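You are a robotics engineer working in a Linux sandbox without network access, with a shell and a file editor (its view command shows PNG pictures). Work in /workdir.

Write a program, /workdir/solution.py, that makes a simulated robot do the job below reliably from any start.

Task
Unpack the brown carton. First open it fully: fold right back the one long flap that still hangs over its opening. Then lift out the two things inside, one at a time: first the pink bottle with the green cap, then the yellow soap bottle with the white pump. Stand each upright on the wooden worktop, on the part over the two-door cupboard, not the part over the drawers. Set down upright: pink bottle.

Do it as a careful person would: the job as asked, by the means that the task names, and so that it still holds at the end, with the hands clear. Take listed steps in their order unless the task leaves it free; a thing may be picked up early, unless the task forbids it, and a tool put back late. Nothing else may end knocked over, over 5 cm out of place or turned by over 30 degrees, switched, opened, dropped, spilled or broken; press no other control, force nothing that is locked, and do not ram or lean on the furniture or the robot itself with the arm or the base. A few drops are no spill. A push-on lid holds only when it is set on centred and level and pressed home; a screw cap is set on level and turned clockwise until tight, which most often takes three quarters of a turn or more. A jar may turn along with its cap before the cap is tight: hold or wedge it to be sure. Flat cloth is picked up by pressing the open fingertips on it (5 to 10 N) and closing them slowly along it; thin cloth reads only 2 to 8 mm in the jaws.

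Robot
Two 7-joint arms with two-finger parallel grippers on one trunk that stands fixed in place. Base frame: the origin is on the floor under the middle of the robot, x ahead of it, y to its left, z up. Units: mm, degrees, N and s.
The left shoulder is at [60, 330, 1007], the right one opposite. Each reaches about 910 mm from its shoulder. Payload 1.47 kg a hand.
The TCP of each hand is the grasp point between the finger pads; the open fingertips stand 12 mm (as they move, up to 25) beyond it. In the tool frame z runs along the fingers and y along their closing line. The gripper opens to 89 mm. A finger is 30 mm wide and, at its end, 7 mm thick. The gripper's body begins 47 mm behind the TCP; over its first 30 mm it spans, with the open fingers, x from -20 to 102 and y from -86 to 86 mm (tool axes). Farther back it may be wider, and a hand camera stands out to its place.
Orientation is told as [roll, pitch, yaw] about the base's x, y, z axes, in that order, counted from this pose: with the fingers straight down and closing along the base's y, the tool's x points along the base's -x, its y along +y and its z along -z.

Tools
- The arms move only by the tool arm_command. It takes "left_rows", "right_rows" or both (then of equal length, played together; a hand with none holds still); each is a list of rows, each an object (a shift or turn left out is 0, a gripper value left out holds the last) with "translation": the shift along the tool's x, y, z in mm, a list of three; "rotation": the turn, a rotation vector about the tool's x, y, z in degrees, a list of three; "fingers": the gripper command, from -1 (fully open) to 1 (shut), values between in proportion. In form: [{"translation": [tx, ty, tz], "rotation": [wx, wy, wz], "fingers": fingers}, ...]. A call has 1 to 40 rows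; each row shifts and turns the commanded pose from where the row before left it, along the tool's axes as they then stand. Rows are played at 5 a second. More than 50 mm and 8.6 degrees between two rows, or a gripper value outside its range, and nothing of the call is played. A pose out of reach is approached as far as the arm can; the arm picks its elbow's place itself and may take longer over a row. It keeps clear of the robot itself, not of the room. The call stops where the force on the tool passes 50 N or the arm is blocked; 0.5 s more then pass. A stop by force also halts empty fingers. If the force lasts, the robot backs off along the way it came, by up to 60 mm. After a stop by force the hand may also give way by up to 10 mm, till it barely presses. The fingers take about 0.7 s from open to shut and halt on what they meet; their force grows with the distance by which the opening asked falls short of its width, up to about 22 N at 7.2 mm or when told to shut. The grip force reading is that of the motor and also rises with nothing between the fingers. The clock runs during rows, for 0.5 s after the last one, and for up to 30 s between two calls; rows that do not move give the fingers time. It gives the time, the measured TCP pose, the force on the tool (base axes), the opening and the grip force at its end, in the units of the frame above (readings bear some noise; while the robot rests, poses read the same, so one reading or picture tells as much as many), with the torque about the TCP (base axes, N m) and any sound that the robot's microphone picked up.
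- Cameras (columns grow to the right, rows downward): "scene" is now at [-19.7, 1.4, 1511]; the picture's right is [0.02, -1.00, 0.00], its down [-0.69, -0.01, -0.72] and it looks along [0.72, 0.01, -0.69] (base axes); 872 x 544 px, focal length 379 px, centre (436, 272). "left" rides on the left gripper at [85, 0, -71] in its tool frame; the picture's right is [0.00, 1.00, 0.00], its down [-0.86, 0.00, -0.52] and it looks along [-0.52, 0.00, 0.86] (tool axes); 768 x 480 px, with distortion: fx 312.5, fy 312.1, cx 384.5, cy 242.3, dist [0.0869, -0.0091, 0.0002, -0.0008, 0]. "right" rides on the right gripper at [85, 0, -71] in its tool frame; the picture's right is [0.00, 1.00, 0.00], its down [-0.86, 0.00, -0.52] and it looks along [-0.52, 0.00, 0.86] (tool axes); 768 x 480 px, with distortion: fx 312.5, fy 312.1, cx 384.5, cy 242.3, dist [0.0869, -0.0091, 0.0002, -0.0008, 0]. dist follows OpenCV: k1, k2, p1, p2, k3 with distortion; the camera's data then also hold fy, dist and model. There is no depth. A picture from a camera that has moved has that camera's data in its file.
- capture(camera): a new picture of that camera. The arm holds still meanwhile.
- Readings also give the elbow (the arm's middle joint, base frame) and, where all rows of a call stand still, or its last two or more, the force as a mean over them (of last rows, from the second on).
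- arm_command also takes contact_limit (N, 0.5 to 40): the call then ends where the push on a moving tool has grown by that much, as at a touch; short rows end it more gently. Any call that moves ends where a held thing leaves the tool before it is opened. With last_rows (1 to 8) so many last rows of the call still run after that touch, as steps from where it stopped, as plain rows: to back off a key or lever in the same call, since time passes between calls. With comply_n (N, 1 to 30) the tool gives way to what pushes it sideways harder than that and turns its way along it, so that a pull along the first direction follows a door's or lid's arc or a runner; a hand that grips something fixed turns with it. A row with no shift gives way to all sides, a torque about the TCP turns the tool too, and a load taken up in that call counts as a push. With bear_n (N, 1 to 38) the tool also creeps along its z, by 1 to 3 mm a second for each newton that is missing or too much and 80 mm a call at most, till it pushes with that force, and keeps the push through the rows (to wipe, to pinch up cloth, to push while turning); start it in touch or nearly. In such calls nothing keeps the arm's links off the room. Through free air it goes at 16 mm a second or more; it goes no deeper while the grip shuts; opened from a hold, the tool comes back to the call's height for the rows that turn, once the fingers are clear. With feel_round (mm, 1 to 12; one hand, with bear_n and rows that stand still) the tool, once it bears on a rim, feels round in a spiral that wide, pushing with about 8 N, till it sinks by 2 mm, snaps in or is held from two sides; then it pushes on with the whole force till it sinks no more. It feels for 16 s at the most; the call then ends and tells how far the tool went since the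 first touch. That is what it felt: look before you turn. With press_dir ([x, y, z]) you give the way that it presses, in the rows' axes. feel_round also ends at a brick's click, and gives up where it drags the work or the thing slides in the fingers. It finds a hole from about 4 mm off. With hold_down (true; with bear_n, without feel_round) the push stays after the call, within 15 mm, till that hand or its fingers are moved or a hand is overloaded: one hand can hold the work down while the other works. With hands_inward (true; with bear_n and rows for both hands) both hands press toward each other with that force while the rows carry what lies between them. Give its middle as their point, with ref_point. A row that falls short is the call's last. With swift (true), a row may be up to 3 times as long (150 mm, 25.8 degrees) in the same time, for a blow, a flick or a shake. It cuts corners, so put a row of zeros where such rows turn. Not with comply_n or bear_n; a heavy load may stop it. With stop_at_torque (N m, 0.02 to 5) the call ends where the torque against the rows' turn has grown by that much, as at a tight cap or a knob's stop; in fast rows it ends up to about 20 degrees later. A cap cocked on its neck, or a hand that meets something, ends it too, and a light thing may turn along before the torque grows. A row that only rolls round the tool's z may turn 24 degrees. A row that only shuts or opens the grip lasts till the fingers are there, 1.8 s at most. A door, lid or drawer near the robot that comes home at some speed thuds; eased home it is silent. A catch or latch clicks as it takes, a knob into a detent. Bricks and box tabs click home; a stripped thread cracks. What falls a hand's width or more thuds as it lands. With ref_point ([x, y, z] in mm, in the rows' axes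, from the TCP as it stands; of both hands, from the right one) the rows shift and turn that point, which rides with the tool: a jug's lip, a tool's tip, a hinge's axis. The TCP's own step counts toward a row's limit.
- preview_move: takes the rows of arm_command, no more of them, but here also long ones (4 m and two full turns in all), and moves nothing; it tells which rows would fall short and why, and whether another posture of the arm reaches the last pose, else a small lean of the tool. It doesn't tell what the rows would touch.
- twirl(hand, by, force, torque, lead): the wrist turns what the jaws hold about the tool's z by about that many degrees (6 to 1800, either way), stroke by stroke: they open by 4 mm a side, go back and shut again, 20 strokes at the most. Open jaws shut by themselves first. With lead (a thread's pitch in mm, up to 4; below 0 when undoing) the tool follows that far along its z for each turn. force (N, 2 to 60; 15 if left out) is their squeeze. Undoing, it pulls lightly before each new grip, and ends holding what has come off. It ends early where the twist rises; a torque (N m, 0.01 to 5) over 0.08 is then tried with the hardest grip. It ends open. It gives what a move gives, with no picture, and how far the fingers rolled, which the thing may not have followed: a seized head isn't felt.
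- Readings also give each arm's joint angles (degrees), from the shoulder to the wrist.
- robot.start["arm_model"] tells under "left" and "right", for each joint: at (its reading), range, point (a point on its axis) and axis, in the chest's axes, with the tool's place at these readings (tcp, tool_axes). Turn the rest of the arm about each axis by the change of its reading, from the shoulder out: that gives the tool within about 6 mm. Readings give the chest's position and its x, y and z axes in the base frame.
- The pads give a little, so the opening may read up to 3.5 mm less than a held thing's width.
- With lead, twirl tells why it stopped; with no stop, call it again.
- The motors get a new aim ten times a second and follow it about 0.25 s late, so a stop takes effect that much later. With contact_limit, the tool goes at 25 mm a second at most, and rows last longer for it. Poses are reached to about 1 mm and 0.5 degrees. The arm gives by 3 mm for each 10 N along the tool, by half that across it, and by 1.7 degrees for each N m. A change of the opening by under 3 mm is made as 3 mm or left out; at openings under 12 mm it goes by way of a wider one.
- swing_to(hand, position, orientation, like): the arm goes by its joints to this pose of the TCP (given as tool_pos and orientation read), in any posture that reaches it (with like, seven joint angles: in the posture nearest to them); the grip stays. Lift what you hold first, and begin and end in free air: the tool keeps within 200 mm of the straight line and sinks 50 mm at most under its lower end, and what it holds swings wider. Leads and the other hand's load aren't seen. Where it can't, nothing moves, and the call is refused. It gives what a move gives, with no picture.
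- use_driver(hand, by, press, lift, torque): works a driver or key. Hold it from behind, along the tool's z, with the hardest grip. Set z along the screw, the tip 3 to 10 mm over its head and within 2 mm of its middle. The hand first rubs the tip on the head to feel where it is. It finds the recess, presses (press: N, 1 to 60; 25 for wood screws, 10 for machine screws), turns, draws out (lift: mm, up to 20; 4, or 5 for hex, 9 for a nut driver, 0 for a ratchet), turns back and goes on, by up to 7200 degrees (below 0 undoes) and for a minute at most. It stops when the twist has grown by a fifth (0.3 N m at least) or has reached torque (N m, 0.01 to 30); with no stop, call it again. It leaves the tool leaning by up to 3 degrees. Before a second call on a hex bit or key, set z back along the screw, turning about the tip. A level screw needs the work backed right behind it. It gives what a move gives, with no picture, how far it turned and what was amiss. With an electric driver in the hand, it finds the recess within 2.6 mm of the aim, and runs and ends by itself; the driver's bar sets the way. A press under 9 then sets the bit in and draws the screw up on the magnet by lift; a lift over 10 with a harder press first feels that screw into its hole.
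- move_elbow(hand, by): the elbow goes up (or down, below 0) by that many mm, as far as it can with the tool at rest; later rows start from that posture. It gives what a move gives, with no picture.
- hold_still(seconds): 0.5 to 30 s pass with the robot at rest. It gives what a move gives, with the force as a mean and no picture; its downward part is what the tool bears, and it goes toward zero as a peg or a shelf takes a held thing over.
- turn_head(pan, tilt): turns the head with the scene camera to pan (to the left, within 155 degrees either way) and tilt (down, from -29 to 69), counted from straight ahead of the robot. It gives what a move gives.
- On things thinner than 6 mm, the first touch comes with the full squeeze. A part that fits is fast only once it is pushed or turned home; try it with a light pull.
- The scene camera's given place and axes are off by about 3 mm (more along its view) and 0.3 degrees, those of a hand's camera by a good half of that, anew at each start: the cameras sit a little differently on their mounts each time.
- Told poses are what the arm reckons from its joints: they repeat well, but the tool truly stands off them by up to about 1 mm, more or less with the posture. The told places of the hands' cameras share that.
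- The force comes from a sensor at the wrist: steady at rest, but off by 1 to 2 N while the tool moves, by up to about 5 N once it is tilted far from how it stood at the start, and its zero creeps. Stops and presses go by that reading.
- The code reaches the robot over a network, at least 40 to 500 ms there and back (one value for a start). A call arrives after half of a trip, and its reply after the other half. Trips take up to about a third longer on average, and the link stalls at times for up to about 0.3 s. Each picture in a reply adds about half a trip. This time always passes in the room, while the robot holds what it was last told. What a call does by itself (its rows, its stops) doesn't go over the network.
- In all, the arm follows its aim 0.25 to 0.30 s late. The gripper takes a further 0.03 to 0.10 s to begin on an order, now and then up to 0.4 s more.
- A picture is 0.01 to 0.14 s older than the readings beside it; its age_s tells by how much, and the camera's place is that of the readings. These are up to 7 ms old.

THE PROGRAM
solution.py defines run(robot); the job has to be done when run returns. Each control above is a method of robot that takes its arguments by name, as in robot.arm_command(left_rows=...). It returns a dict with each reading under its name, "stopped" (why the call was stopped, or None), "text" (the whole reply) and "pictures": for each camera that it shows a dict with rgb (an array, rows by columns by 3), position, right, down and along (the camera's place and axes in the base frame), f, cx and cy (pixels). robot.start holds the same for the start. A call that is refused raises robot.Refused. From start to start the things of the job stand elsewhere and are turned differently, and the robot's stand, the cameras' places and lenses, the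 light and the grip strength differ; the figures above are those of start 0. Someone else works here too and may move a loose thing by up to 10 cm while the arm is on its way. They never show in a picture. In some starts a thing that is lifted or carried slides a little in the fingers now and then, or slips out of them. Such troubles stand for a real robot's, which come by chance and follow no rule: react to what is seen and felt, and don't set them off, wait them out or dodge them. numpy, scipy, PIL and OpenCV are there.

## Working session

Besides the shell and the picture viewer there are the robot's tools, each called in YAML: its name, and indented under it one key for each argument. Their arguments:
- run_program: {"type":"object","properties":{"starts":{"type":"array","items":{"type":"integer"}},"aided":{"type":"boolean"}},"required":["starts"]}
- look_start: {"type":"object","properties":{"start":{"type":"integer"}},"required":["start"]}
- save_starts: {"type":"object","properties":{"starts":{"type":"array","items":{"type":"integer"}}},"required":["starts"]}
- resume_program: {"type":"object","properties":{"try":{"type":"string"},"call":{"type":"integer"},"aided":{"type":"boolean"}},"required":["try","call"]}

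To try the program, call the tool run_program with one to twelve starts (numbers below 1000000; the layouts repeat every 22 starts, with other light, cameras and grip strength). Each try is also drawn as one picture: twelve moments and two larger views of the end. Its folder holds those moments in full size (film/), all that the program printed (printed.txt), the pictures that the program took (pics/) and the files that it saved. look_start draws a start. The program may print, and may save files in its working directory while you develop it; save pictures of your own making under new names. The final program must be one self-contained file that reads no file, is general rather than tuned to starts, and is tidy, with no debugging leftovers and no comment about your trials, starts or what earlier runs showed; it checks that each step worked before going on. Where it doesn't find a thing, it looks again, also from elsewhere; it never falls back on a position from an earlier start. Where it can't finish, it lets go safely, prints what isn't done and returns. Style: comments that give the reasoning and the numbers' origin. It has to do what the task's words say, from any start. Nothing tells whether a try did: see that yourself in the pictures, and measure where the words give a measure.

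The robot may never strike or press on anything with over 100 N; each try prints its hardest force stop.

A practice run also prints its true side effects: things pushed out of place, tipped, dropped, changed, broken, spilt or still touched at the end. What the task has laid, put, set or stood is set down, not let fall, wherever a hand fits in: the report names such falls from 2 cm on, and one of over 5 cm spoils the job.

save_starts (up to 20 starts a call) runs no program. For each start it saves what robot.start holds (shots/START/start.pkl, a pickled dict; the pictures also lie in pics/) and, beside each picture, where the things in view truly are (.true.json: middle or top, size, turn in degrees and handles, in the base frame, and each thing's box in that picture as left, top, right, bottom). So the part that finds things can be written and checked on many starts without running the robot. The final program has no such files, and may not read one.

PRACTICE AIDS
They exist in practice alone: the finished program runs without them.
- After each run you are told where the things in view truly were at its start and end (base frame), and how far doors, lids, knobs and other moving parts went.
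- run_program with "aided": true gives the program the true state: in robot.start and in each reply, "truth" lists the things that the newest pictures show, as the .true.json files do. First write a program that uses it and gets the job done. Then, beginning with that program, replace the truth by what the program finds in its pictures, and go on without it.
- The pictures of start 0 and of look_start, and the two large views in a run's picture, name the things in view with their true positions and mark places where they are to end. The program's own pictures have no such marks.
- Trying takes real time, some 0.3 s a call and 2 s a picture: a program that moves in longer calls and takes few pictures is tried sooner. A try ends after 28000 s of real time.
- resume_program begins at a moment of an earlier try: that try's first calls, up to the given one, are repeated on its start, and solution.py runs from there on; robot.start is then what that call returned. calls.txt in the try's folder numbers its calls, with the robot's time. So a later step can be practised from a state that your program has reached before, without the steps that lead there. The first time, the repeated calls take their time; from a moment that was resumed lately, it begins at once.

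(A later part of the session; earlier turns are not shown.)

```bash
cd /workdir && cat src/a_head.py src/b_view.py
```

```text
"""Open the carton, lift out its two bottles and stand them on the worktop over the cupboard.

The head camera gives the overview (carton, worktop, free places), the hand cameras the last
millimetres. Things are found by fitting the outline of a simple solid model to a colour mask.
Lengths are in mm and angles in degrees, in the base frame unless a comment says otherwise.
"""
from contextlib import suppress
from dataclasses import dataclass, replace
from itertools import islice, product

import cv2
import numpy as np
from scipy.optimize import minimize
from scipy.spatial.transform import Rotation

UP = np.array([0.0, 0.0, 1.0])
SIDE = {"left": 1.0, "right": -1.0}
USUAL_WORKTOP = 870.0      # only where the search begins: the carton's foot gives the height


class GiveUp(Exception):
    """A step can't be finished safely."""


class Fell(GiveUp):
    """A bottle has slipped out of the fingers on its way to the worktop."""


# ---------------------------------------------------------------------------------------------
# Geometry
# ---------------------------------------------------------------------------------------------

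def unit(v):
    return v / max(np.linalg.norm(v), 1e-9)


def wrap(angle):
    return (angle + 180.0) % 360.0 - 180.0


def bearing(v):
    return np.degrees(np.arctan2(v[1], v[0]))


def turn(axis, angle):
    return Rotation.from_rotvec(np.asarray(axis, float) * np.radians(angle)).as_matrix()


def tool_axes(heading, tilt):
    """Fingers tilted from straight down toward a heading, closing level, the camera on top."""
    return turn(UP, heading) @ turn([0, -1, 0], tilt) @ np.diag([1.0, -1.0, -1.0])


def box(xs, ys, zs):
    return np.array([[x, y, z] for x in xs for y in ys for z in zs], float)


def ring(half_x, half_y, z):
    a = np.linspace(0, 2 * np.pi, 24, endpoint=False)
    return np.column_stack([half_x * np.cos(a), half_y * np.sin(a), np.full(a.size, float(z))])


def drum(*sections):
    """A convex solid through level ellipses, each (half x, half y, height)."""
    return np.vstack([ring(*section) for section in sections])


def box_distance(points, middle, half, axes=np.eye(3)):
    d = np.abs((points - middle) @ axes) - half
    return np.linalg.norm(np.maximum(d, 0), axis=1) + np.minimum(d.max(axis=1), 0)


# ---------------------------------------------------------------------------------------------
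# Models of the hand, the carton and the bottles: lists of convex solids, given by their corners
# ---------------------------------------------------------------------------------------------

def finger_solids(opening):
    """Both fingers with their links, in the tool frame, as measured from the side.

    The links swing outward and the tips draw back as the jaws open.
    """
    stations = [0, 32, 48, 89]
    tip = np.interp(opening, stations, [24, 25, 24, 12])
    knuckle = np.interp(opening, stations, [50, 64.5, 71, 86])
    knuckle_z = np.interp(opening, stations, [-38, -42, -47, -66])
    h = opening / 2
    pad = [(h, tip), (h + 7, tip), (h + 12.5, tip - 10), (h + 12.5, tip - 40), (h, tip - 40)]
    link = [(h, tip - 40), (h + 12.5, tip - 40), (knuckle, knuckle_z), (48, knuckle_z - 25),
            (h / 2 + 3, -47)]
    return [np.array([[x, side * y, z] for y, z in profile for x in (-half, half)])
            for side in (-1, 1) for profile, half in ((pad, 15), (link, 11))]


def hand_points(opening):
    """Points 4 mm apart on the edges and diagonals of the whole hand, for clearance checks."""
    body = np.vstack([box((-22, 22), (-46, 46), [-47]), box((-38, 38), (-48, 48), [-180])])
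    camera = box((72, 105), (-20, 20), (-100, -64))
    housing = box((-62, -30), (-20, 20), (-120, -82))
    points = []
    for solid in finger_solids(opening) + [body, camera, housing]:
        for i, a in enumerate(solid):
            for b in solid[:i]:
                points.append(np.linspace(a, b, int(np.linalg.norm(a - b) / 4) + 2))
    return np.unique(np.round(np.vstack(points) / 2) * 2, axis=0)


@dataclass
class Carton:
    """The carton's pose. Its own x runs across it toward the hanging flap, its y along it."""
    x: float
    y: float
    z: float                # of its foot, so also of the worktop
    yaw: float
    flap: float             # the hanging flap: 0 is shut, OPEN is folded right back

    HALF_X, HALF_Y, RIM = 76.5, 114.0, 182.0     # outer size 153 x 228 x 182
    FLAP, OPEN = 76.0, 170.0                     # a flap is half the carton's width long
    FLOOR = 5.0                                  # the bottom flaps, on which the bottles stand
    TOP = 198.0                                  # the tips of the open flaps

    @property
    def foot(self):
        return np.array([self.x, self.y, self.z])

    @property
    def axes(self):
        return turn(UP, self.yaw)

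    def to_base(self, points):
        return np.asarray(points, float) @ self.axes.T + self.foot

    def to_own(self, points):
        return (points - self.foot) @ self.axes

    def flaps(self):
        """Each flap as (middle of its hinge, its direction, the hinge's direction, half width)."""
        found = []
        for out, reach, half, z, angle in (
                ((1, 0, 0), self.HALF_X, self.HALF_Y, self.RIM + 2, self.flap),
                ((-1, 0, 0), self.HALF_X, self.HALF_Y, self.RIM + 2, self.OPEN),
                ((0, 1, 0), self.HALF_Y, self.HALF_X - 2, self.RIM - 2, self.OPEN),
                ((0, -1, 0), self.HALF_Y, self.HALF_X - 2, self.RIM - 2, self.OPEN)):
            out, a = np.array(out, float), np.radians(angle)
            found.append((out * reach + z * UP, np.sin(a) * UP - np.cos(a) * out,
                          np.array([-out[1], out[0], 0.0]), half))
        return found

    def solids(self):
        parts = [box((-self.HALF_X, self.HALF_X), (-self.HALF_Y, self.HALF_Y), (0, self.RIM))]
        for hinge, along, across, half in self.flaps():
            parts.append([hinge + r * along + s * across
                          for r in (0, self.FLAP) for s in (-half, half)])
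        return [self.to_base(part) for part in parts]

    def distance(self, points):
        """Distance of points from the walls and flaps, all of 3 mm board."""
        own = self.to_own(points)
        folded = np.column_stack([np.abs(own[:, :2]), own[:, 2]])
        mid = self.RIM / 2
        found = [box_distance(folded, [self.HALF_X - 1.5, 0, mid], [1.5, self.HALF_Y, mid + 1]),
                 box_distance(folded, [0, self.HALF_Y - 1.5, mid], [self.HALF_X, 1.5, mid])]
        for hinge, along, across, half in self.flaps():
            axes = np.column_stack([along, across, np.cross(along, across)])
            found.append(box_distance(own, hinge + along * self.FLAP / 2,
                                      [self.FLAP / 2, half, 1.5], axes))
        return np.min(found, axis=0)

    def contains(self, point):
        x, y, _ = self.to_own(point)
        return abs(x) < self.HALF_X and abs(y) < self.HALF_Y


@dataclass
class Kind:
    """A bottle in its own frame: origin under its middle, x along the wide side of its body."""
    name: str
    height: float
    top_colour: str
    top: list               # solids of the cap or pump
    body_colour: str
    body: list
    half_length: float      # of its foot
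    half_width: float


def _nozzle():
    """The pump's spout: 8 mm thick, 45 long, drooping at its end, 215 degrees from the x axis."""
    ball = drum((2.5, 2.5, -3), (3.8, 3.8, 0), (2.5, 2.5, 3))
    root, bend, end = NOZZLE
    return [np.vstack([ball + root, ball + bend]), np.vstack([ball + bend, ball + end])]


NOZZLE = np.array([[0, 0, 163], [34, 0, 163], [41.5, 0, 157]]) @ turn(UP, 215).T

PINK = Kind(
    name="pink bottle", height=205.0, half_length=38.0, half_width=22.0,
    top_colour="green",
    top=[drum((20, 20, 176), (20, 20, 205)), box((-6, 6), (-24.5, -19), (194, 199))],
    body_colour="pink",
    body=[drum((36, 20, 0), (38, 22, 6), (38, 22, 130), (30, 21, 155), (19, 19, 176))])

SOAP = Kind(
    name="soap bottle", height=168.0, half_length=46.0, half_width=31.0,
    top_colour="white",
    top=[drum((15, 15, 119), (15, 15, 136)), drum((5, 5, 136), (5, 5, 158)),
         drum((12, 12, 158), (12, 12, 166), (10, 10, 168))] + _nozzle(),
    body_colour="yellow",
    body=[drum((42, 27, 2), (44, 29, 10), (43, 28, 60), (36, 25, 92))])


@dataclass
class Bottle:
    """Where a bottle is: the middle of its foot and its axes."""
    kind: Kind
    foot: np.ndarray
    axes: np.ndarray

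    def to_base(self, points):
        return np.asarray(points, float) @ self.axes.T + self.foot

    @property
    def top(self):
        return [self.to_base(solid) for solid in self.kind.top]

    @property
    def body(self):
        return [self.to_base(solid) for solid in self.kind.body]

    @property
    def yaw(self):
        return bearing(self.axes[:, 0])

    @property
    def tilt(self):
        return np.degrees(np.arccos(np.clip(self.axes[2, 2], -1, 1)))


def slid(bottle, slide, swing, height, closing):
    """A bottle, pinched at that height, after it has slid down and swung about the closing line.

    Between two flat pads it can do little else.
    """
    pinch, swung = bottle.to_base(height * UP), turn(closing, swing)
    return Bottle(bottle.kind, pinch + swung @ (bottle.to_base(-slide * UP) - pinch),
                  swung @ bottle.axes)


@dataclass
class Lie:
    """A way in which a fallen bottle comes to rest, and how it's then pinched from above."""
    kind: Kind
    roll: float             # about its own axis: at 0 it rests on its narrow edge
    slope: float            # of that axis: 90 if it has landed on its foot
    height: float = 0.0     # of the pinched point, along the axis
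    width: float = 0.0      # of the part that is pinched
    leans: tuple = ()       # of the fingers: over its top (below 0) or over its body
    cants: tuple = ()       # of the fingers, to its sides

    def bottle(self, state):
        """A state is x and y of the foot, z of the lowest point, the axis' heading and slope."""
        x, y, z, heading, slope = state
        axes = turn(UP, heading) @ turn([0, 1, 0], 90 - slope) @ turn(UP, self.roll)
        return Bottle(self.kind, np.array([x, y, z - (self.kind.body[0] @ axes[2]).min()]), axes)


# The leans end where the hand would meet the worktop, the bottle's shoulder or the spout. On its
# edge the pink bottle has its tab to one side, so it's taken under the cap. The soap bottle
# tapers, so it lies with its pump a little down.
LIES = [Lie(PINK, 90, 0, 190, 40, (-60, -45, -30, -15, -1, 1, 15, 30), (0, 18, -18)),
        Lie(PINK, 0, 0, 150, 43, (-60, -45, -30, -15, -1, 1, 15), (0,)),
        Lie(SOAP, -90, -5, 131, 30, (-20, -1, 1, 20), (0, 18, -18)),
        Lie(SOAP, 90, -5, 131, 30, (-20, -1, 1, 20), (0, 18, -18)),
        Lie(PINK, 0, 90),
        Lie(SOAP, 0, 90)]
# ---------------------------------------------------------------------------------------------
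# Pictures
# ---------------------------------------------------------------------------------------------

# Log colour ratios don't change with brightness, and a colour cast only shifts them. With the
# cast taken out, "warm" (red over blue) is about 0 on white, 0.27 on the wood and 0.65 on the
# board; "green" (green over the mean of the two others) is near 0 on all three.
WOOD_WARM, WOOD_GREEN = 0.27, 0.04


def ramp(value, low, high):
    """A soft threshold: 0 at low, 1 at high; either may be the greater."""
    return np.clip((value - low) / (high - low), 0, 1)


class View:
    """One picture, without lens distortion, with its camera and its colour measures."""

    def __init__(self, picture, cast=None):
        rgb = np.asarray(picture["rgb"])
        self.origin = np.array(picture["position"], float)
        self.axes = np.column_stack([picture[k] for k in ("right", "down", "along")]).astype(float)
        self.focal = np.array([picture["f"], picture.get("fy", picture["f"])], float)
        self.centre = np.array([picture["cx"], picture["cy"]], float)
        self.valid = np.ones(rgb.shape[:2], np.float32)
        if picture.get("dist") is not None:
            k = np.array([[self.focal[0], 0, self.centre[0]], [0, self.focal[1], self.centre[1]],
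                          [0, 0, 1]])
            dist = np.array(picture["dist"], float)
            rgb = cv2.undistort(rgb, k, dist)
            self.valid = cv2.erode(cv2.undistort(self.valid, k, dist), np.ones((5, 5)))
        # The blur and the 3 grey levels added keep grain in dark parts from counting as colour.
        log = np.log(cv2.GaussianBlur(rgb.astype(np.float32), (0, 0), 0.8) + 3)
        self.light = log.mean(axis=2)
        self.warm = log[..., 0] - log[..., 2]
        self.green = log[..., 1] - (log[..., 0] + log[..., 2]) / 2
        self.cast = self._cast() if cast is None else cast
        self.warm -= self.cast[0]
        self.green -= self.cast[1]

    def _cast(self):
        """The camera's colour cast, from the commonest colour at worktop height: the wood."""
        points = grid(np.arange(520, 1000, 5.0), np.arange(-400, 700, 5.0), USUAL_WORKTOP)
        seen = self.sample(self.valid, points) > 0.99
        warm, green = self.sample(self.warm, points)[seen], self.sample(self.green, points)[seen]
        levels = np.arange(0.0, 0.5, 0.01)
        level = levels[np.argmax([np.sum(np.abs(warm - x) < 0.05) for x in levels])]
        wood = np.abs(warm - level) < 0.08
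        if wood.sum() < 200:
            return 0.0, 0.0
        return float(np.median(warm[wood])) - WOOD_WARM, float(np.median(green[wood])) - WOOD_GREEN

    def project(self, points):
        p = (np.asarray(points, float) - self.origin) @ self.axes
        pixels = p[..., :2] / np.maximum(p[..., 2:], 5.0) * self.focal + self.centre
        return np.clip(pixels, -5000, 5000)

    def on_level(self, pixel, z):
        """The point at height z that is seen at this pixel."""
        ray = self.axes @ np.append((np.asarray(pixel) - self.centre) / self.focal, 1.0)
        return self.origin + ray * (z - self.origin[2]) / min(ray[2], -1e-3)

    def sample(self, layer, points):
        """A layer of the picture at a two-dimensional array of points; 0 outside the picture."""
        pixels = self.project(points).astype(np.float32)
        return cv2.remap(layer, pixels[..., 0], pixels[..., 1], cv2.INTER_LINEAR)

    def draw(self, solids, window=None, behind=()):
        """How far the solids show in each pixel (0 to 255), standing behind some others."""
        left, top, right, bottom = window or (0, 0, *self.valid.shape[::-1])
        canvas = np.zeros((bottom - top, right - left), np.uint8)
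        for group, value in ((solids, 255), (behind, 0)):
            for solid in group:
                corners = np.round((self.project(solid) - (left, top)) * 16).astype(np.int32)
                cv2.fillConvexPoly(canvas, cv2.convexHull(corners), value, cv2.LINE_AA, 4)
        return canvas

    def window(self, solids, margin):
        pixels = self.project(np.vstack(solids))
        size = np.array(self.valid.shape[::-1])
        low = np.clip(pixels.min(axis=0) - margin, 0, size - 2).astype(int)
        high = np.clip(pixels.max(axis=0) + margin, low + 2, size).astype(int)
        return (*low.tolist(), *high.tolist())

    def hide(self, solids, margin=3):
        """Pixels on these solids tell nothing about what lies behind them."""
        hidden = cv2.dilate(self.draw(solids), np.ones((2 * margin + 1,) * 2, np.uint8))
        self.valid = self.valid * (hidden == 0)

    def mask(self, colour):
        """How surely each pixel has that colour, from 0 to 1."""
        warm, green = self.warm, self.green
        if colour == "board":
            return ramp(warm, 0.40, 0.54) * ramp(green, 0.32, 0.22)
        if colour == "wood":
            return (ramp(np.abs(warm - WOOD_WARM - 0.03), 0.19, 0.13)
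                    * ramp(np.abs(green - WOOD_GREEN), 0.12, 0.07))
        if colour == "green":
            return ramp(green - 0.5 * np.maximum(warm, 0), 0.18, 0.38)
        if colour == "pink":
            return ramp(green, -0.07, -0.17) * ramp(warm, 0.65, 0.5) * ramp(warm, -0.15, 0.0)
        if colour == "yellow":
            return ramp(warm, 0.7, 1.0) * ramp(green, 0.22, 0.36)
        # White: colourless and, unlike the black fingers, not far darker than the board.
        board = self.light[(self.mask("board") > 0.5) & (self.valid > 0)]
        level = np.percentile(board, 80) if board.size else np.median(self.light)
        return (ramp(warm, 0.30, 0.10) * ramp(np.abs(green), 0.2, 0.12)
                * ramp(self.light, level - 0.8, level - 0.3))

    def blobs(self, mask, least=30):
        """(area, middle pixel) of the patches in a mask, the largest first."""
        binary = (mask * self.valid > 0.5).astype(np.uint8)
        binary = cv2.morphologyEx(binary, cv2.MORPH_OPEN, np.ones((3, 3), np.uint8))
        _, _, stats, middles = cv2.connectedComponentsWithStats(binary)
        found = [(s[cv2.CC_STAT_AREA], m) for s, m in zip(stats[1:], middles[1:])]
        return sorted((f for f in found if f[0] >= least), key=lambda f: -f[0])


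def grid(xs, ys, z):
    """Points of a level grid, rows by x and columns by y."""
    x, y = np.meshgrid(xs, ys, indexing="ij")
    return np.dstack([x, y, np.full(x.shape, float(z))])


class Match:
    """Scores solids against a colour mask inside a window of one picture."""

    def __init__(self, view, mask, solids, margin):
        self.view, self.window = view, view.window(solids, margin)
        left, top, right, bottom = self.window
        self.valid = view.valid[top:bottom, left:right]
        # Outlines are drawn most of a pixel too wide, which would push every fit farther away.
        cross = cv2.getStructuringElement(cv2.MORPH_CROSS, (3, 3))
        self.mask = cv2.dilate(mask[top:bottom, left:right], cross) * self.valid
        self.votes = ((2 * self.mask - self.valid) / 255).astype(np.float32).ravel()
        self.area = max(float((view.draw(solids, self.window) / 255 * self.valid).sum()), 50.0)

    def score(self, solids, behind=()):
        """Covered pixels of the colour less those of other colours, as a share of the area."""
        cover = self.view.draw(solids, self.window, behind).ravel().astype(np.float32)
        return float(cover @ self.votes) / self.area

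    def quality(self, solids, behind=()):
        """Overlap over union of model and mask, counted up to 8 pixels round the model."""
        cover = self.view.draw(solids, self.window, behind)
        near = cv2.dilate(cover, np.ones((17, 17), np.uint8)) > 0
        cover = cover / 255 * self.valid
        union = np.maximum(cover, self.mask * near).sum()
        return float(np.minimum(cover, self.mask).sum() / max(union, 50.0))


def climb(score, start, steps, rounds=2):
    """Maximise a score. Restarts with smaller steps keep the simplex from stalling on pixels."""
    best, steps = np.array(start, float), np.array(steps, float)
    simplex = np.vstack([np.zeros(best.size), np.eye(best.size)])
    for _ in range(rounds):
        result = minimize(lambda u: -score(best + u * steps), simplex[0], method="Nelder-Mead",
                          options=dict(initial_simplex=simplex, xatol=0.03, fatol=1.0, maxfev=300))
        best, steps = best + result.x * steps, -steps / 3
    return best
```

```bash
cd /workdir && cat src/c_find.py
```

```text
# ---------------------------------------------------------------------------------------------
# Finding the carton and the bottles
# ---------------------------------------------------------------------------------------------

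# Overlap over union below which a fit isn't believed. A true carton, cap or pump gives over 0.9.
# A body gives about 0.8, as labels and highlights lack its colour.
GOOD_CARTON, GOOD_TOP, GOOD_BODY = 0.8, 0.72, 0.66
# The same for a fallen bottle's score over its whole area, which is about 0.6 with the label up.
GOOD_FALLEN = 0.38


def carton_quality(view, carton):
    """How well the carton's outline fits, from 0 to 1. Its dark opening isn't counted."""
    opening = carton.to_base(box((-carton.HALF_X, carton.HALF_X), (-carton.HALF_Y, carton.HALF_Y),
                                 [carton.RIM]))
    mask = np.maximum(view.mask("board"), view.draw([opening]) / np.float32(255))
    return Match(view, mask, carton.solids(), 10).quality(carton.solids())


def fit_carton(views, guess, steps):
    """Refine a carton. steps maps the fields that may change to the size of their likely error."""
    matches = [Match(view, view.mask("board"), guess.solids(), 70) for view in views]

    def changed(values):
        return replace(guess, **dict(zip(steps, values)))

    def score(values):
        solids = changed(values).solids()
        return sum(match.score(solids) for match in matches)

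    return changed(climb(score, [getattr(guess, k) for k in steps], list(steps.values()), 3))


def fit_flap(views, carton):
    """Measure the flap's angle. From one side two angles look alike, so it takes two pictures."""
    matches = [Match(view, view.mask("board"), carton.solids(), 70) for view in views]
    tried = [replace(carton, flap=angle) for angle in range(24, 181, 3)]
    return max(tried, key=lambda c: sum(match.score(c.solids()) for match in matches))


def find_carton(view, like):
    """The carton in one picture, with height and flap like the given one's; None if not seen."""
    best, best_quality = None, GOOD_CARTON
    for _, pixel in view.blobs(view.mask("board"), least=800)[:3]:
        x, y, _ = view.on_level(pixel, like.z + 0.7 * like.RIM)
        if not 300 < x < 1200 or abs(y) > 800:
            continue
        for yaw in (0, -25, 25):
            carton = fit_carton([view], replace(like, x=x, y=y, yaw=yaw), dict(x=30, y=30, yaw=10))
            quality = carton_quality(view, carton)
            if quality > best_quality:
                best, best_quality = carton, quality
            if best_quality > 0.9:
                return best
    return best


def fit_top(views, guess, any_yaw=False):
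    """Refine a standing bottle's place and turn on its cap or pump; gives (bottle, quality)."""
    kind = guess.kind
    tops = [Match(view, view.mask(kind.top_colour), guess.top, 40) for view in views]

    def changed(values):
        x, y, yaw = values
        return Bottle(kind, guess.foot + (x, y, 0), turn(UP, yaw) @ guess.axes)

    def score(values):
        top = changed(values).top
        return sum(match.score(top) for match in tops)

    best = climb(score, [0, 0, 0], [4, 4, 6])
    if any_yaw:
        # A tab or a spout draws the fit only from nearby, so try the whole circle. The tab is
        # tiny, so the oval body has a say too.
        body = Match(views[0], views[0].mask(kind.body_colour), changed(best).body, 40)
        circle = [(best[0], best[1], yaw) for yaw in range(-180, 180, 6)]
        best = max(circle, key=lambda v: score(v) + body.score(changed(v).body, changed(v).top))
        best = climb(score, best, [3, 3, 4])
    bottle = changed(best)
    return bottle, min(match.quality(bottle.top) for match in tops)


def find_bottle(view, kind, carton):
    """The bottle of this kind that stands in the carton; None if it isn't seen."""
    floor = carton.z + carton.FLOOR
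    best, best_quality = None, GOOD_TOP
    for _, pixel in view.blobs(view.mask(kind.top_colour)):
        crown = view.on_level(pixel, floor + kind.height - 8)     # a patch's middle lies lower
        if carton.contains(crown):
            guess = Bottle(kind, np.array([crown[0], crown[1], floor]), carton.axes)
            bottle, quality = fit_top([view], guess, any_yaw=True)
            if quality > best_quality:
                best, best_quality = bottle, quality
    return best


def fit_held(view, as_taken, height, closing):
    """How a held bottle has slid and swung since it was taken; gives (slide, swing, quality)."""
    match = Match(view, view.mask(as_taken.kind.body_colour), as_taken.body, 40)

    def score(values):
        bottle = slid(as_taken, *values, height, closing)
        return match.score(bottle.body, bottle.top)

    start = max(([s, a] for s in (0, 15, 30) for a in range(-24, 25, 4)), key=score)
    slide, swing = climb(score, start, [6, 2])
    bottle = slid(as_taken, slide, swing, height, closing)
    return slide, swing, match.quality(bottle.body, bottle.top)


def fit_sunk(view, expected):
    """How far a top lies under its expected place, by its size in the holding hand's picture."""
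    match = Match(view, view.mask(expected.kind.top_colour), expected.top, 40)

    def score(shift):
        return match.score(replace(expected, foot=expected.to_base(shift)).top)

    return -climb(score, [0, 0, -10], [1.5, 1.5, 8], 3)[2]


def stands(view, expected):
    """Does the bottle's body show upright at about this place?"""
    match = Match(view, view.mask(expected.kind.body_colour), expected.body, 60)

    def shifted(values):
        bottle = replace(expected, foot=expected.foot + (*values, 0))
        return bottle.body, bottle.top

    best = climb(lambda values: match.score(*shifted(values)), [0, 0], [10, 10])
    return np.linalg.norm(best) < 30 and match.quality(*shifted(best)) > 0.5


def fit_fallen(view, lie, pixel, z):
    """Fit a bottle that rests like this about a pixel; gives (score, state)."""
    kind = lie.kind
    middle = 0.4 * kind.height * np.cos(np.radians(lie.slope))

    def state(values):
        x, y, heading = values
        return np.array([*((x, y) - middle * turn(UP, heading)[:2, 0]), z, heading, lie.slope])

    x, y, _ = view.on_level(pixel, z + 0.4 * kind.height - 0.6 * middle)
    guess = lie.bottle(state((x, y, 0)))
    # A patch over 70 pixels wide, such as the pale floor, is no part of a bottle but may hide one.
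    white, top_colour = (mask - 0.5 * cv2.morphologyEx(mask, cv2.MORPH_OPEN, np.ones((71, 71)))
                         for mask in (view.mask("white"), view.mask(kind.top_colour)))
    # White may be the label, or something else: it counts for little either way.
    body_colour = np.maximum(view.mask(kind.body_colour), 0.6 * white)
    body, top = (Match(view, mask, guess.body, 200) for mask in (body_colour, top_colour))

    def score(values):
        """In pixels, so that different lies can be compared."""
        bottle = lie.bottle(state(values))
        return body.area * (body.score(bottle.body, bottle.top) + top.score(bottle.top))

    starts = [max(product((x - 40, x, x + 40), (y - 40, y, y + 40), [heading]), key=score)
              for heading in range(0, 360, 45)]
    best = max((climb(score, start, [15, 15, 15], 3) for start in starts), key=score)
    return score(best), state(best)


def find_fallen(view, kind, z):
    """A bottle loose on the worktop, as (lie, state); None if it doesn't show well."""
    fits = [(*fit_fallen(view, lie, pixel, z), lie) for lie in LIES if lie.kind is kind
            for _, pixel in view.blobs(view.mask(kind.body_colour), least=300)[:2]]
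    if not fits:
        return None
    score, state, lie = max(fits, key=lambda fit: fit[0])
    bottle = lie.bottle(state)
    share = score / max(np.count_nonzero(view.draw(bottle.body + bottle.top)), 1)
    return (lie, state) if share > GOOD_FALLEN else None


# ---------------------------------------------------------------------------------------------
# The worktop
# ---------------------------------------------------------------------------------------------

SLAB, OVERHANG = 42.0, 20.0        # the worktop's thickness, and its lip beyond the doors


def front_edge(view, z):
    """The worktop's front edge as the line x = offset + slope * y; None if it isn't seen.

    What shows best is the slab's lower edge, where the white fronts turn into wood.
    """
    wood, xs = view.mask("wood"), np.arange(300, 800, 2.0)
    found = []
    for slope in np.arange(-0.2, 0.21, 0.01):
        points = grid(xs, np.arange(-450, 650, 10.0), z - SLAB)
        points[..., 0] += slope * points[..., 1]
        share = view.sample(wood, points).mean(axis=1)
        rise = share[6:] - share[:-6]
        found.append((rise.max(), xs[3 + rise.argmax()], slope))
    rise, offset, slope = max(found)
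    return (offset, slope) if rise > 0.3 else None


def cupboard_span(view, z, edge):
    """The two ends (y) of the two-door cupboard; None if it isn't seen.

    Its middle lies between two upright handles close together, which drawers don't have. The next
    gap that runs down the whole front is where it ends, and its other door is as wide.
    """
    ys, depths = np.arange(-800, 900, 3.0), np.arange(80, 600, 6.0)
    y, depth = np.meshgrid(ys, depths)
    light = view.sample(view.light, np.dstack([edge[0] + OVERHANG + edge[1] * y, y, z - depth]))
    lines = cv2.morphologyEx(light, cv2.MORPH_BLACKHAT, np.ones((1, 9), np.uint8))
    lines = cv2.dilate(lines, np.ones((1, 3), np.uint8))
    gaps = np.percentile(lines, 30, axis=0)
    handles = np.percentile(lines[depths < 250], 30, axis=0) - np.median(lines[depths > 350], axis=0)
    apart = ys[None, :] - ys[:, None]
    pairs = np.minimum(handles[None, :], handles[:, None]) * ((apart > 50) & (apart < 160))
    first, second = np.unravel_index(pairs.argmax(), pairs.shape)
    middle = (ys[first] + ys[second]) / 2
    gaps = gaps * (np.abs(np.abs(ys - middle) - 425) < 175)       # a door is 250 to 600 wide
    if pairs.max() < 0.1 or gaps.max() < 0.03:
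        return None
    half = abs(ys[gaps.argmax()] - middle)
    return middle - half, middle + half


class Worktop:
    """A map of the worktop over the cupboard: where the wood is bare, how high things may stand."""

    CELL, DEPTH = 4.0, 440.0       # the arms don't reach farther back than that

    def __init__(self, z, edge, span):
        self.z = z
        front = edge[0] + edge[1] * np.array(span)
        self.points = grid(np.arange(front.min() - 20, front.max() + self.DEPTH, self.CELL),
                           np.arange(span[0] - 20, span[1] + 20, self.CELL), z)
        x, y = self.points[..., 0], self.points[..., 1]
        # How far each cell lies from the front edge and the two ends.
        self.setback = np.min([x - edge[0] - edge[1] * y, y - span[0], span[1] - y], axis=0)
        self.inside = (self.setback > 0) & (x < x.max())
        self.bare = np.zeros(x.shape, bool)
        self.height = np.zeros(x.shape, np.float32)

    def update(self, view, known):
        """Take in a picture from the head, with some known solids; what is hidden stays as it was."""
        wood = cv2.medianBlur(view.mask("wood"), 5)
        seen = view.sample(view.valid, self.points) > 0.99
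        self.bare[seen] = view.sample(wood, self.points)[seen] > 0.5
        # A thing ends below the first line of sight over it that meets wood or a known solid.
        past = np.maximum(wood, cv2.dilate(view.draw(known), np.ones((9, 9))) / np.float32(255))
        # The edges are known to about 15 mm, and what shows beyond them doesn't stand there.
        standing, height = (self.setback > 15) & ~self.bare, np.zeros_like(self.height)
        for level in range(10, 320, 10):
            height[standing] = level
            standing = standing & (view.sample(past, self.points + level * UP) < 0.5)
        self.height[seen] = height[seen]

    def flatten(self, points):
        """Note that a bottle lies here, so that the patches under it are flat or have gone.

        From one side a flat card looks as high as it's long. Nothing flat here is 160 mm long.
        """
        _, patches = cv2.connectedComponents((self.widened() > 0).astype(np.uint8))
        self.height[np.isin(patches, patches[self.cells(points)]) & (self.height < 160)] = 0

    def block(self, point):
        """Note that something was felt here."""
        self.inside &= np.linalg.norm(self.points - point, axis=2) > 50

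    def cells(self, points):
        index = np.round((points[..., :2] - self.points[0, 0, :2]) / self.CELL).astype(int)
        index = np.clip(index, 0, np.array(self.bare.shape) - 1)
        return index[..., 0], index[..., 1]

    def bears(self, point):
        """Could a bottle's middle lie there? If not, it's seen on the floor beyond an edge."""
        return np.linalg.norm((self.points[self.cells(point)] - point)[:2]) < 20

    def room(self, carton):
        """Each cell's distance from the nearest thing, edge or overhanging flap."""
        free = (self.bare & self.inside).astype(np.uint8)
        for solid in carton.solids():
            rows, columns = self.cells(solid)
            cv2.fillConvexPoly(free, cv2.convexHull(np.int32(np.column_stack([columns, rows]))), 0)
        return cv2.distanceTransform(free, cv2.DIST_L2, cv2.DIST_MASK_PRECISE) * self.CELL

    def widened(self):
        """The heights, with each thing taken 12 mm wider all round."""
        return cv2.dilate(self.height, np.ones((7, 7), np.uint8))

    def headroom(self, points):
        """How far the lowest of these points stays over the things there."""
        return float(np.min(points[:, 2] - self.z - self.widened()[self.cells(points)]))
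```

```bash
cd /workdir && cat src/d_arm.py
```

```text
# ---------------------------------------------------------------------------------------------
# The arms
# ---------------------------------------------------------------------------------------------

FULL_OPENING = 88.7
# From the arm model: the wrist's middle lies 247 behind the TCP and 76 off the tool's axis, and
# the outstretched arm holds it 649 from the shoulder. 636 leaves the elbow a little bent.
WRIST_BACK, WRIST_ASIDE, STRETCH = 246.7, 76.0, 636.0


class Arm:
    """One arm. A pose is (position of the TCP, matrix with the tool's axes as columns)."""

    def __init__(self, robot, readings, name):
        self.robot, self.readings, self.name = robot, readings, name
        self.shoulder = np.array(readings["chest position"]) + (60, 330 * SIDE[name], 0)
        self.resting_place = self.shoulder + (270, 70 * SIDE[name], 243)

    @property
    def position(self):
        return np.array(self.readings[self.name + "_tool_pos"], float)

    @property
    def axes(self):
        told = Rotation.from_euler("xyz", self.readings[self.name + "_orientation"], degrees=True)
        return told.as_matrix() @ np.diag([-1.0, 1.0, -1.0])

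    @property
    def opening(self):
        return self.readings[self.name + "_opening"]

    def fingers(self):
        return [solid @ self.axes.T + self.position for solid in finger_solids(self.opening)]

    def solids(self):
        """The whole arm, generously, as it hides things from the head."""
        ball = drum((0.6, 0.6, -0.85), (1, 1, -0.3), (1, 1, 0.3), (0.6, 0.6, 0.85))
        joints = [self.shoulder + 90 * ball, self.readings[self.name + "_elbow"] + 90 * ball,
                  self.position - WRIST_BACK * self.axes[:, 2] + 115 * ball,
                  self.position + self.axes @ (20, 0, -90) + 95 * ball]
        return [np.vstack(link) for link in zip(joints, joints[1:])] + self.fingers()

    def reaches(self, position, axes):
        span = position - WRIST_BACK * axes[:, 2] - self.shoulder
        along = span @ axes[:, 2]
        return np.hypot(along, np.linalg.norm(span - along * axes[:, 2]) - WRIST_ASIDE) < STRETCH

    def at_ease(self, point, heading):
        """The wrist has room as long as the fingers point roughly away from the shoulder."""
        return abs(wrap(heading - bearing(point - self.shoulder))) < 65

    def play(self, rows, **options):
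        """Play any number of rows; tells why the arm stopped early, or None."""
        for first in range(0, len(rows), 40):
            self.readings.update(self.robot.arm_command(
                **{self.name + "_rows": rows[first:first + 40]}, **options))
            if self.readings["stopped"]:
                break
        return self.readings["stopped"]

    def rows(self, poses, step, turn_step):
        """Rows that lead straight from pose to pose, by up to so many mm and degrees each."""
        here, axes = self.position, self.axes
        rows = []
        for there, new_axes in poses:
            spin = Rotation.from_matrix(axes.T @ new_axes).as_rotvec(degrees=True)
            count = int(max(np.linalg.norm(there - here) / step, np.linalg.norm(spin) / turn_step)) + 1
            for _ in range(count):
                rows.append({"translation": ((there - here) @ axes / count).tolist(),
                             "rotation": (spin / count).tolist()})
                axes = axes @ turn(spin, 1 / count)
            here = there
        return rows

    def can_follow(self, poses):
        """Ask the robot whether its joints and its own body allow this way."""
        try:
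            reply = self.robot.preview_move(**{self.name + "_rows": self.rows(poses, 1000, 180)})
        except self.robot.Refused:
            return False
        return "fall short" not in reply["text"]

    def move(self, poses, step=40.0, opening=None, **options):
        rows = self.rows(poses, step, 8)
        if opening is not None:
            rows[0]["fingers"] = 1 - 2 * opening / FULL_OPENING
        return self.play(rows, **options)

    def travel(self, poses, within=15, **options):
        """A move through free air, which has to arrive."""
        stopped = self.move(poses, **options)
        if stopped or np.linalg.norm(self.position - poses[-1][0]) > within:
            raise GiveUp(f"the {self.name} hand didn't get there: {stopped or 'out of reach'}")

    def set_opening(self, opening):
        self.play([{"fingers": 1 - 2 * opening / FULL_OPENING}] * 2)

    def back_off(self, distance, **options):
        """Draw the fingers back the way they point."""
        return self.move([(self.position - distance * self.axes[:, 2], self.axes)], 20, **options)

    def unwind(self):
        """Roll the hand back toward the middle of the wrist's range, if it's far from there.

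        The camera is then on the far side, where it stays on top as the fingers tilt forward.
        """
        joints = self.readings[self.name + "_joint angles"]
        roll = SIDE[self.name] * (joints[4] + joints[6])
        if abs(roll) > 100:
            self.play([{"rotation": [0, 0, roll / 16]}] * 16)

    def rest(self):
        """Go ahead of the shoulder, over everything on the worktop and out of the head's view."""
        risen = self.position + np.clip(self.resting_place[2] - 60 - self.position[2], 0, None) * UP
        if risen[2] > self.position[2] and self.reaches(risen, self.axes):
            self.move([(risen, self.axes)])
        self.unwind()
        # With its wrist bent the other way, the arm ends some 50 mm short, which is clear enough.
        self.travel([(self.resting_place, tool_axes(0, 30))], within=100)


# ---------------------------------------------------------------------------------------------
# Planning: how to take hold of a bottle, how to carry it and where to stand it
# ---------------------------------------------------------------------------------------------

@dataclass
class Grip:
    """How a kind of bottle is taken. Only its top is in reach of the fingers in the carton."""
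    kind: Kind
    hand: str               # the one on the bottle's side of the carton
    headings: tuple         # of the fingers, from the bottle's x axis, the best first
    tilts: range            # of the fingers, from straight down, the best first
    height: float           # of the pinched point over the bottle's foot
    pinch: tuple            # where that point lies in the tool frame
    width: float            # of the part that is pinched
    opening: float          # on the way in
    deeper: float = 0.0     # how far the pads then feel their way down to the bottle's shoulder


# The cap is pinched from the side, well away from the tab that flips its lid.
PINK_GRIP = Grip(PINK, "left", headings=(-52, -62, -75, 55, 70, 128, 118, 105, -125, -110),
                 tilts=range(35, 61, 3), height=187, pinch=(2, 0, 17), width=40, opening=70)
# The collar is pinched, not the head, which is the pump; the spout lies between the fingers. They
# open only a little, as their knuckles come close to the carton's wall. The collar is just 17 mm
# high, so all of it has to lie between the pads in case the bottle slides.
SOAP_GRIP = Grip(SOAP, "right", headings=(50, 43, 35, 27, 20, 230, 215, 200),
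                 tilts=range(12, 35, 2), height=129, pinch=(-6, 0, 18), width=30, opening=42,
                 deeper=12)

STAND_OFF = 60.0            # the last look is taken this far back along the fingers
CLEAR_OF = 70.0             # drawn back that far, the fingers have left the bottle
WIDER = 14.0                # outside the carton there's room to open that much more


def plan_grasp(arm, grip, bottle, carton):
    """The pose in which to shut the fingers: in reach, and with the hand clear of the board."""
    hand = hand_points(grip.opening)
    pinch = bottle.to_base(grip.height * UP)
    options = []
    for rank, offset in enumerate(grip.headings):
        if not arm.at_ease(pinch, bottle.yaw + offset):
            continue
        for tilt in grip.tilts:
            axes = tool_axes(bottle.yaw + offset, tilt)
            way = [pinch - axes @ grip.pinch - back * axes[:, 2] for back in (0, 30, STAND_OFF)]
            if all(arm.reaches(position, axes) for position in way):
                gap = min(carton.distance(hand @ axes.T + position).min() for position in way)
                if gap > -2:        # the models are that much on the safe side
                    options.append((min(gap, 6) - 0.5 * rank - 0.1 * tilt, (way[0], axes)))
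    if not options:
        raise GiveUp(f"there's no room for the fingers at the {grip.kind.name}")
    return max(options, key=lambda option: option[0])[1]


class Hold:
    """A bottle as it sits in a hand."""

    def __init__(self, arm, grip, bottle, pose):
        position, axes = pose
        self.arm, self.grip = arm, grip
        self.as_taken = Bottle(bottle.kind, (bottle.foot - position) @ axes, axes.T @ bottle.axes)
        self.slide = self.swing = 0.0
        self.sunk_at_first = 0.0        # the hand camera's error, as measured before the lift

    @property
    def firm(self):
        """Is anything between the fingers? The thinnest part that they can catch is 24 wide."""
        return 18 < self.arm.opening < self.grip.width + 6

    def in_tool(self):
        return slid(self.as_taken, self.slide, self.swing, self.grip.height, np.array([0, 1, 0]))

    def in_base(self, bottle):
        arm = self.arm
        return Bottle(bottle.kind, arm.position + arm.axes @ bottle.foot, arm.axes @ bottle.axes)

    @property
    def bottle(self):
        return self.in_base(self.in_tool())

    def pose_for(self, foot, axes):
        """The tool's pose that has the bottle's foot there and gives it those axes."""
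        held = self.in_tool()
        axes = axes @ held.axes.T
        return foot - axes @ held.foot, axes

    def carried(self, foot, yaw):
        """As upright, but leaning toward the shoulder by the least that brings it into reach."""
        away = foot - self.arm.shoulder
        pivot = unit(np.cross(away, UP))
        for angle in np.arange(0, 30, 0.5):
            # Leaning lowers the foot's edge, which is made up for.
            raised = foot + self.grip.kind.half_length * np.sin(np.radians(angle)) * UP
            pose = self.pose_for(raised, turn(pivot, angle) @ turn(UP, yaw))
            if self.arm.reaches(*pose):
                break
        return pose

    def way(self, start, end, yaws):
        """Poses 35 mm apart that take the foot along a straight line, turning it between yaws."""
        shares = np.linspace(0, 1, int(np.linalg.norm(end - start) / 35) + 2)[1:]
        return [self.carried(start + k * (end - start), yaws[0] + k * wrap(yaws[1] - yaws[0]))
                for k in shares]


def plan_place(hold, start, worktop, carton):
    """Where to stand the bottle, as (foot, yaw): on bare wood, with room all round it."""
    arm, grip, kind = hold.arm, hold.grip, hold.grip.kind
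    room = worktop.room(carton)
    outline = ring(kind.half_length, kind.half_width, 0)
    options = []
    for point in worktop.points[::2, ::2][room[::2, ::2] > 30]:
        for aside in (0, 15, -15, 40, -40, 70, -70):
            # Best is the narrow side to the head, which then sees how the bottle hangs.
            for yaw in bearing(point) + aside + np.array([0, 180]):
                position, axes = hold.pose_for(point + 50 * UP, turn(UP, yaw))
                if not (arm.at_ease(point, bearing(axes[:, 0])) and arm.reaches(position, axes)):
                    continue
                margin = room[worktop.cells(point + outline @ turn(UP, yaw).T)].min()
                if margin >= 8:
                    # Room counts most, up to 30 mm. In case the bottle should fall, the way is
                    # best short and the place a bottle's length back from the edge.
                    merit = (min(margin, 30) - 0.4 * abs(aside)
                             - 0.08 * np.linalg.norm((point - start)[:2])
                             + 0.1 * min(worktop.setback[worktop.cells(point)], kind.height))
                    options.append((merit, point, yaw))
    hand = hand_points(grip.opening + WIDER)
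    for _, foot, yaw in sorted(options, key=lambda option: -option[0]):
        position, axes = hold.pose_for(foot, turn(UP, yaw))
        shifts = [0 * UP, 40 * UP, 80 * UP, -STAND_OFF * axes[:, 2]]
        swept = np.vstack([hand @ axes.T + position + shift for shift in shifts])
        if worktop.headroom(swept) > 10 and carton.distance(swept).min() > 10:
            return foot, yaw
    raise GiveUp(f"there's no free place in reach for the {kind.name}")


@dataclass
class Handling:
    """The tool's poses for one handling of a lying bottle, and the state that it's left in."""
    approach: tuple
    contact: tuple
    way: list
    retreat: list
    goal: np.ndarray


class Righting:
    """Plans how a lying bottle is stood up again.

    The pads give way to about 0.25 N m, and a level bottle hangs on its top with up to 0.3. So its
    foot stays on the worktop until it's steep, and the hand turns along with it. Where there's no
    room or reach for that, it's first slid aside under the fingertips.
    """

    HOVER = 20.0            # of the foot over the worktop, before it's felt down
    RUN_UP = 120.0          # the hand comes in along the fingers from that far

    def __init__(self, arm, grip, lie, worktop, carton):
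        self.arm, self.lie, self.worktop, self.carton = arm, lie, worktop, carton
        # The fingertips reach 10 mm past the bottle's axis, which lies 22 over the worktop.
        self.grip = replace(grip, height=lie.height, width=lie.width, opening=lie.width + 22,
                            pinch=(0, 0, 14), deeper=0)
        # The wrist's middle may lie to any side of the tool's axis.
        wrist = drum((60, 60, -200), (126, 126, -WRIST_BACK), (70, 70, -310))
        self.hand = np.vstack([hand_points(self.grip.opening)[::3], wrist])
        kind = lie.kind
        self.skin = np.vstack(kind.top + [ring(kind.half_length - 6, kind.half_width - 6, height)
                                          for height in np.arange(8, 0.65 * kind.height, 15)])
        roomy = worktop.room(carton) > kind.half_length + 8
        self.places = worktop.points[::5, ::5][roomy[::5, ::5]]

    def plan(self, start):
        self.worktop.flatten(self.lie.bottle(start).to_base(self.skin))
        for options in (self.raisings(start), self.slides(start)):
            for option in islice(options, 15):
                if self.arm.can_follow([option.approach, option.contact, *option.way, *option.retreat]):
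                    return option
        raise GiveUp(f"the {self.lie.kind.name} lies where it can't be stood up")

    def clear(self, points, over, beside):
        return self.worktop.headroom(points) > over and self.carton.distance(points).min() > beside

    def hand_fits(self, poses):
        return (all(self.arm.reaches(*pose) for pose in poses)
                and all(self.clear(self.hand @ axes.T + position, 0, 6) for position, axes in poses))

    def bottle_fits(self, states):
        """It may pass over the map's lowest level, which is also that of shadows."""
        return all(self.clear(self.lie.bottle(state).to_base(self.skin), -15, 0) for state in states)

    def run_up(self, position, axes):
        return [(position - back * axes[:, 2], axes) for back in np.linspace(self.RUN_UP, 0, 4)]

    def retreat(self, position, axes):
        """Back along the fingers, then up over the carton and a standing bottle."""
        back = position - CLEAR_OF * axes[:, 2]
        return [(back, axes), (np.append(back[:2], self.carton.z + 250), axes)]

    def raisings(self, start):
        """Ways to stand it on a free place, those that shift and turn it least first."""
        lie, lying = self.lie, self.lie.bottle(start)
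        pinch, along = lying.to_base(lie.height * UP), turn(UP, start[3])[:, 0]
        grasps = []
        for cant, lean in product(lie.cants, lie.leans):
            axes = turn(along, cant) @ tool_axes(start[3] + 180 * (lean < 0), abs(lean))
            way_in = self.run_up(pinch - axes @ self.grip.pinch, axes)
            if self.hand_fits(way_in):
                # A steep hand at the end keeps the wrist high and clear of things.
                grasps.append((lean + 2 * abs(cant), way_in))
        distances = np.linalg.norm(self.places[:, :2] - start[:2], axis=1)
        options = product(grasps, np.argsort(distances)[:60:4], range(-180, 181, 45))
        shares = np.linspace(0, 1, 13)[1:]
        for (_, way_in), place, spin in sorted(
                options, key=lambda o: o[0][0] + distances[o[1]] + abs(o[2]) / 2):
            goal = np.array([*self.places[place], start[3] + spin, 90])
            hold, standing = Hold(self.arm, self.grip, lying, way_in[-1]), lie.bottle(goal)
            end = hold.pose_for(standing.foot, standing.axes)
            if not self.hand_fits([end] + self.retreat(*end)):
                continue
            # It rises evenly, but shifts and turns mostly once its foot is off the wood.
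            states = start + np.outer(shares ** 2, goal - start)
            states[:, 4] = start[4] + shares * (90 - start[4])
            states[:, 2] += self.HOVER * ramp(states[:, 4], 50, 75)
            way = [hold.pose_for(b.foot, b.axes) for b in map(lie.bottle, states)]
            if self.hand_fits(way) and self.bottle_fits(states[1:]):
                yield Handling(way_in[0], way_in[-1], way, self.retreat(*end), goal)

    def slides(self, start):
        """Ways to slide it to where it can be raised, short ones toward the shoulder first."""
        spot = self.lie.bottle(start).to_base(0.35 * self.lie.kind.height * UP)
        spot[2] += spot[2] - start[2]       # on top of the body, over its centre of mass
        outward = bearing(spot - self.arm.shoulder)
        for far, direction in product(range(30, 220, 30), (180, 150, 210, 120, 240, 90, 270)):
            shift = far * turn(UP, outward + direction)[:, 0]
            states = [start + (*(share * shift), 0, 0) for share in (0.25, 0.5, 0.75, 1)]
            if (self.worktop.setback[self.worktop.cells(spot + shift)] < 45
                    or not self.bottle_fits(states) or not any(self.raisings(states[-1]))):
                continue
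            for aside, tilt in product((0, 30, -30), (30, 45, 60)):
                axes = tool_axes(outward + aside, tilt)
                position = spot - axes @ (-15, 0, 24)       # the shut fingertips' lower edge
                way_in = self.run_up(position, axes)
                way = [(position + share * shift, axes) for share in (0.5, 1)]
                if self.hand_fits(way_in + way + self.retreat(*way[-1])):
                    yield Handling(way_in[0], way_in[-1], way, self.retreat(*way[-1]), states[-1])
                    break
```

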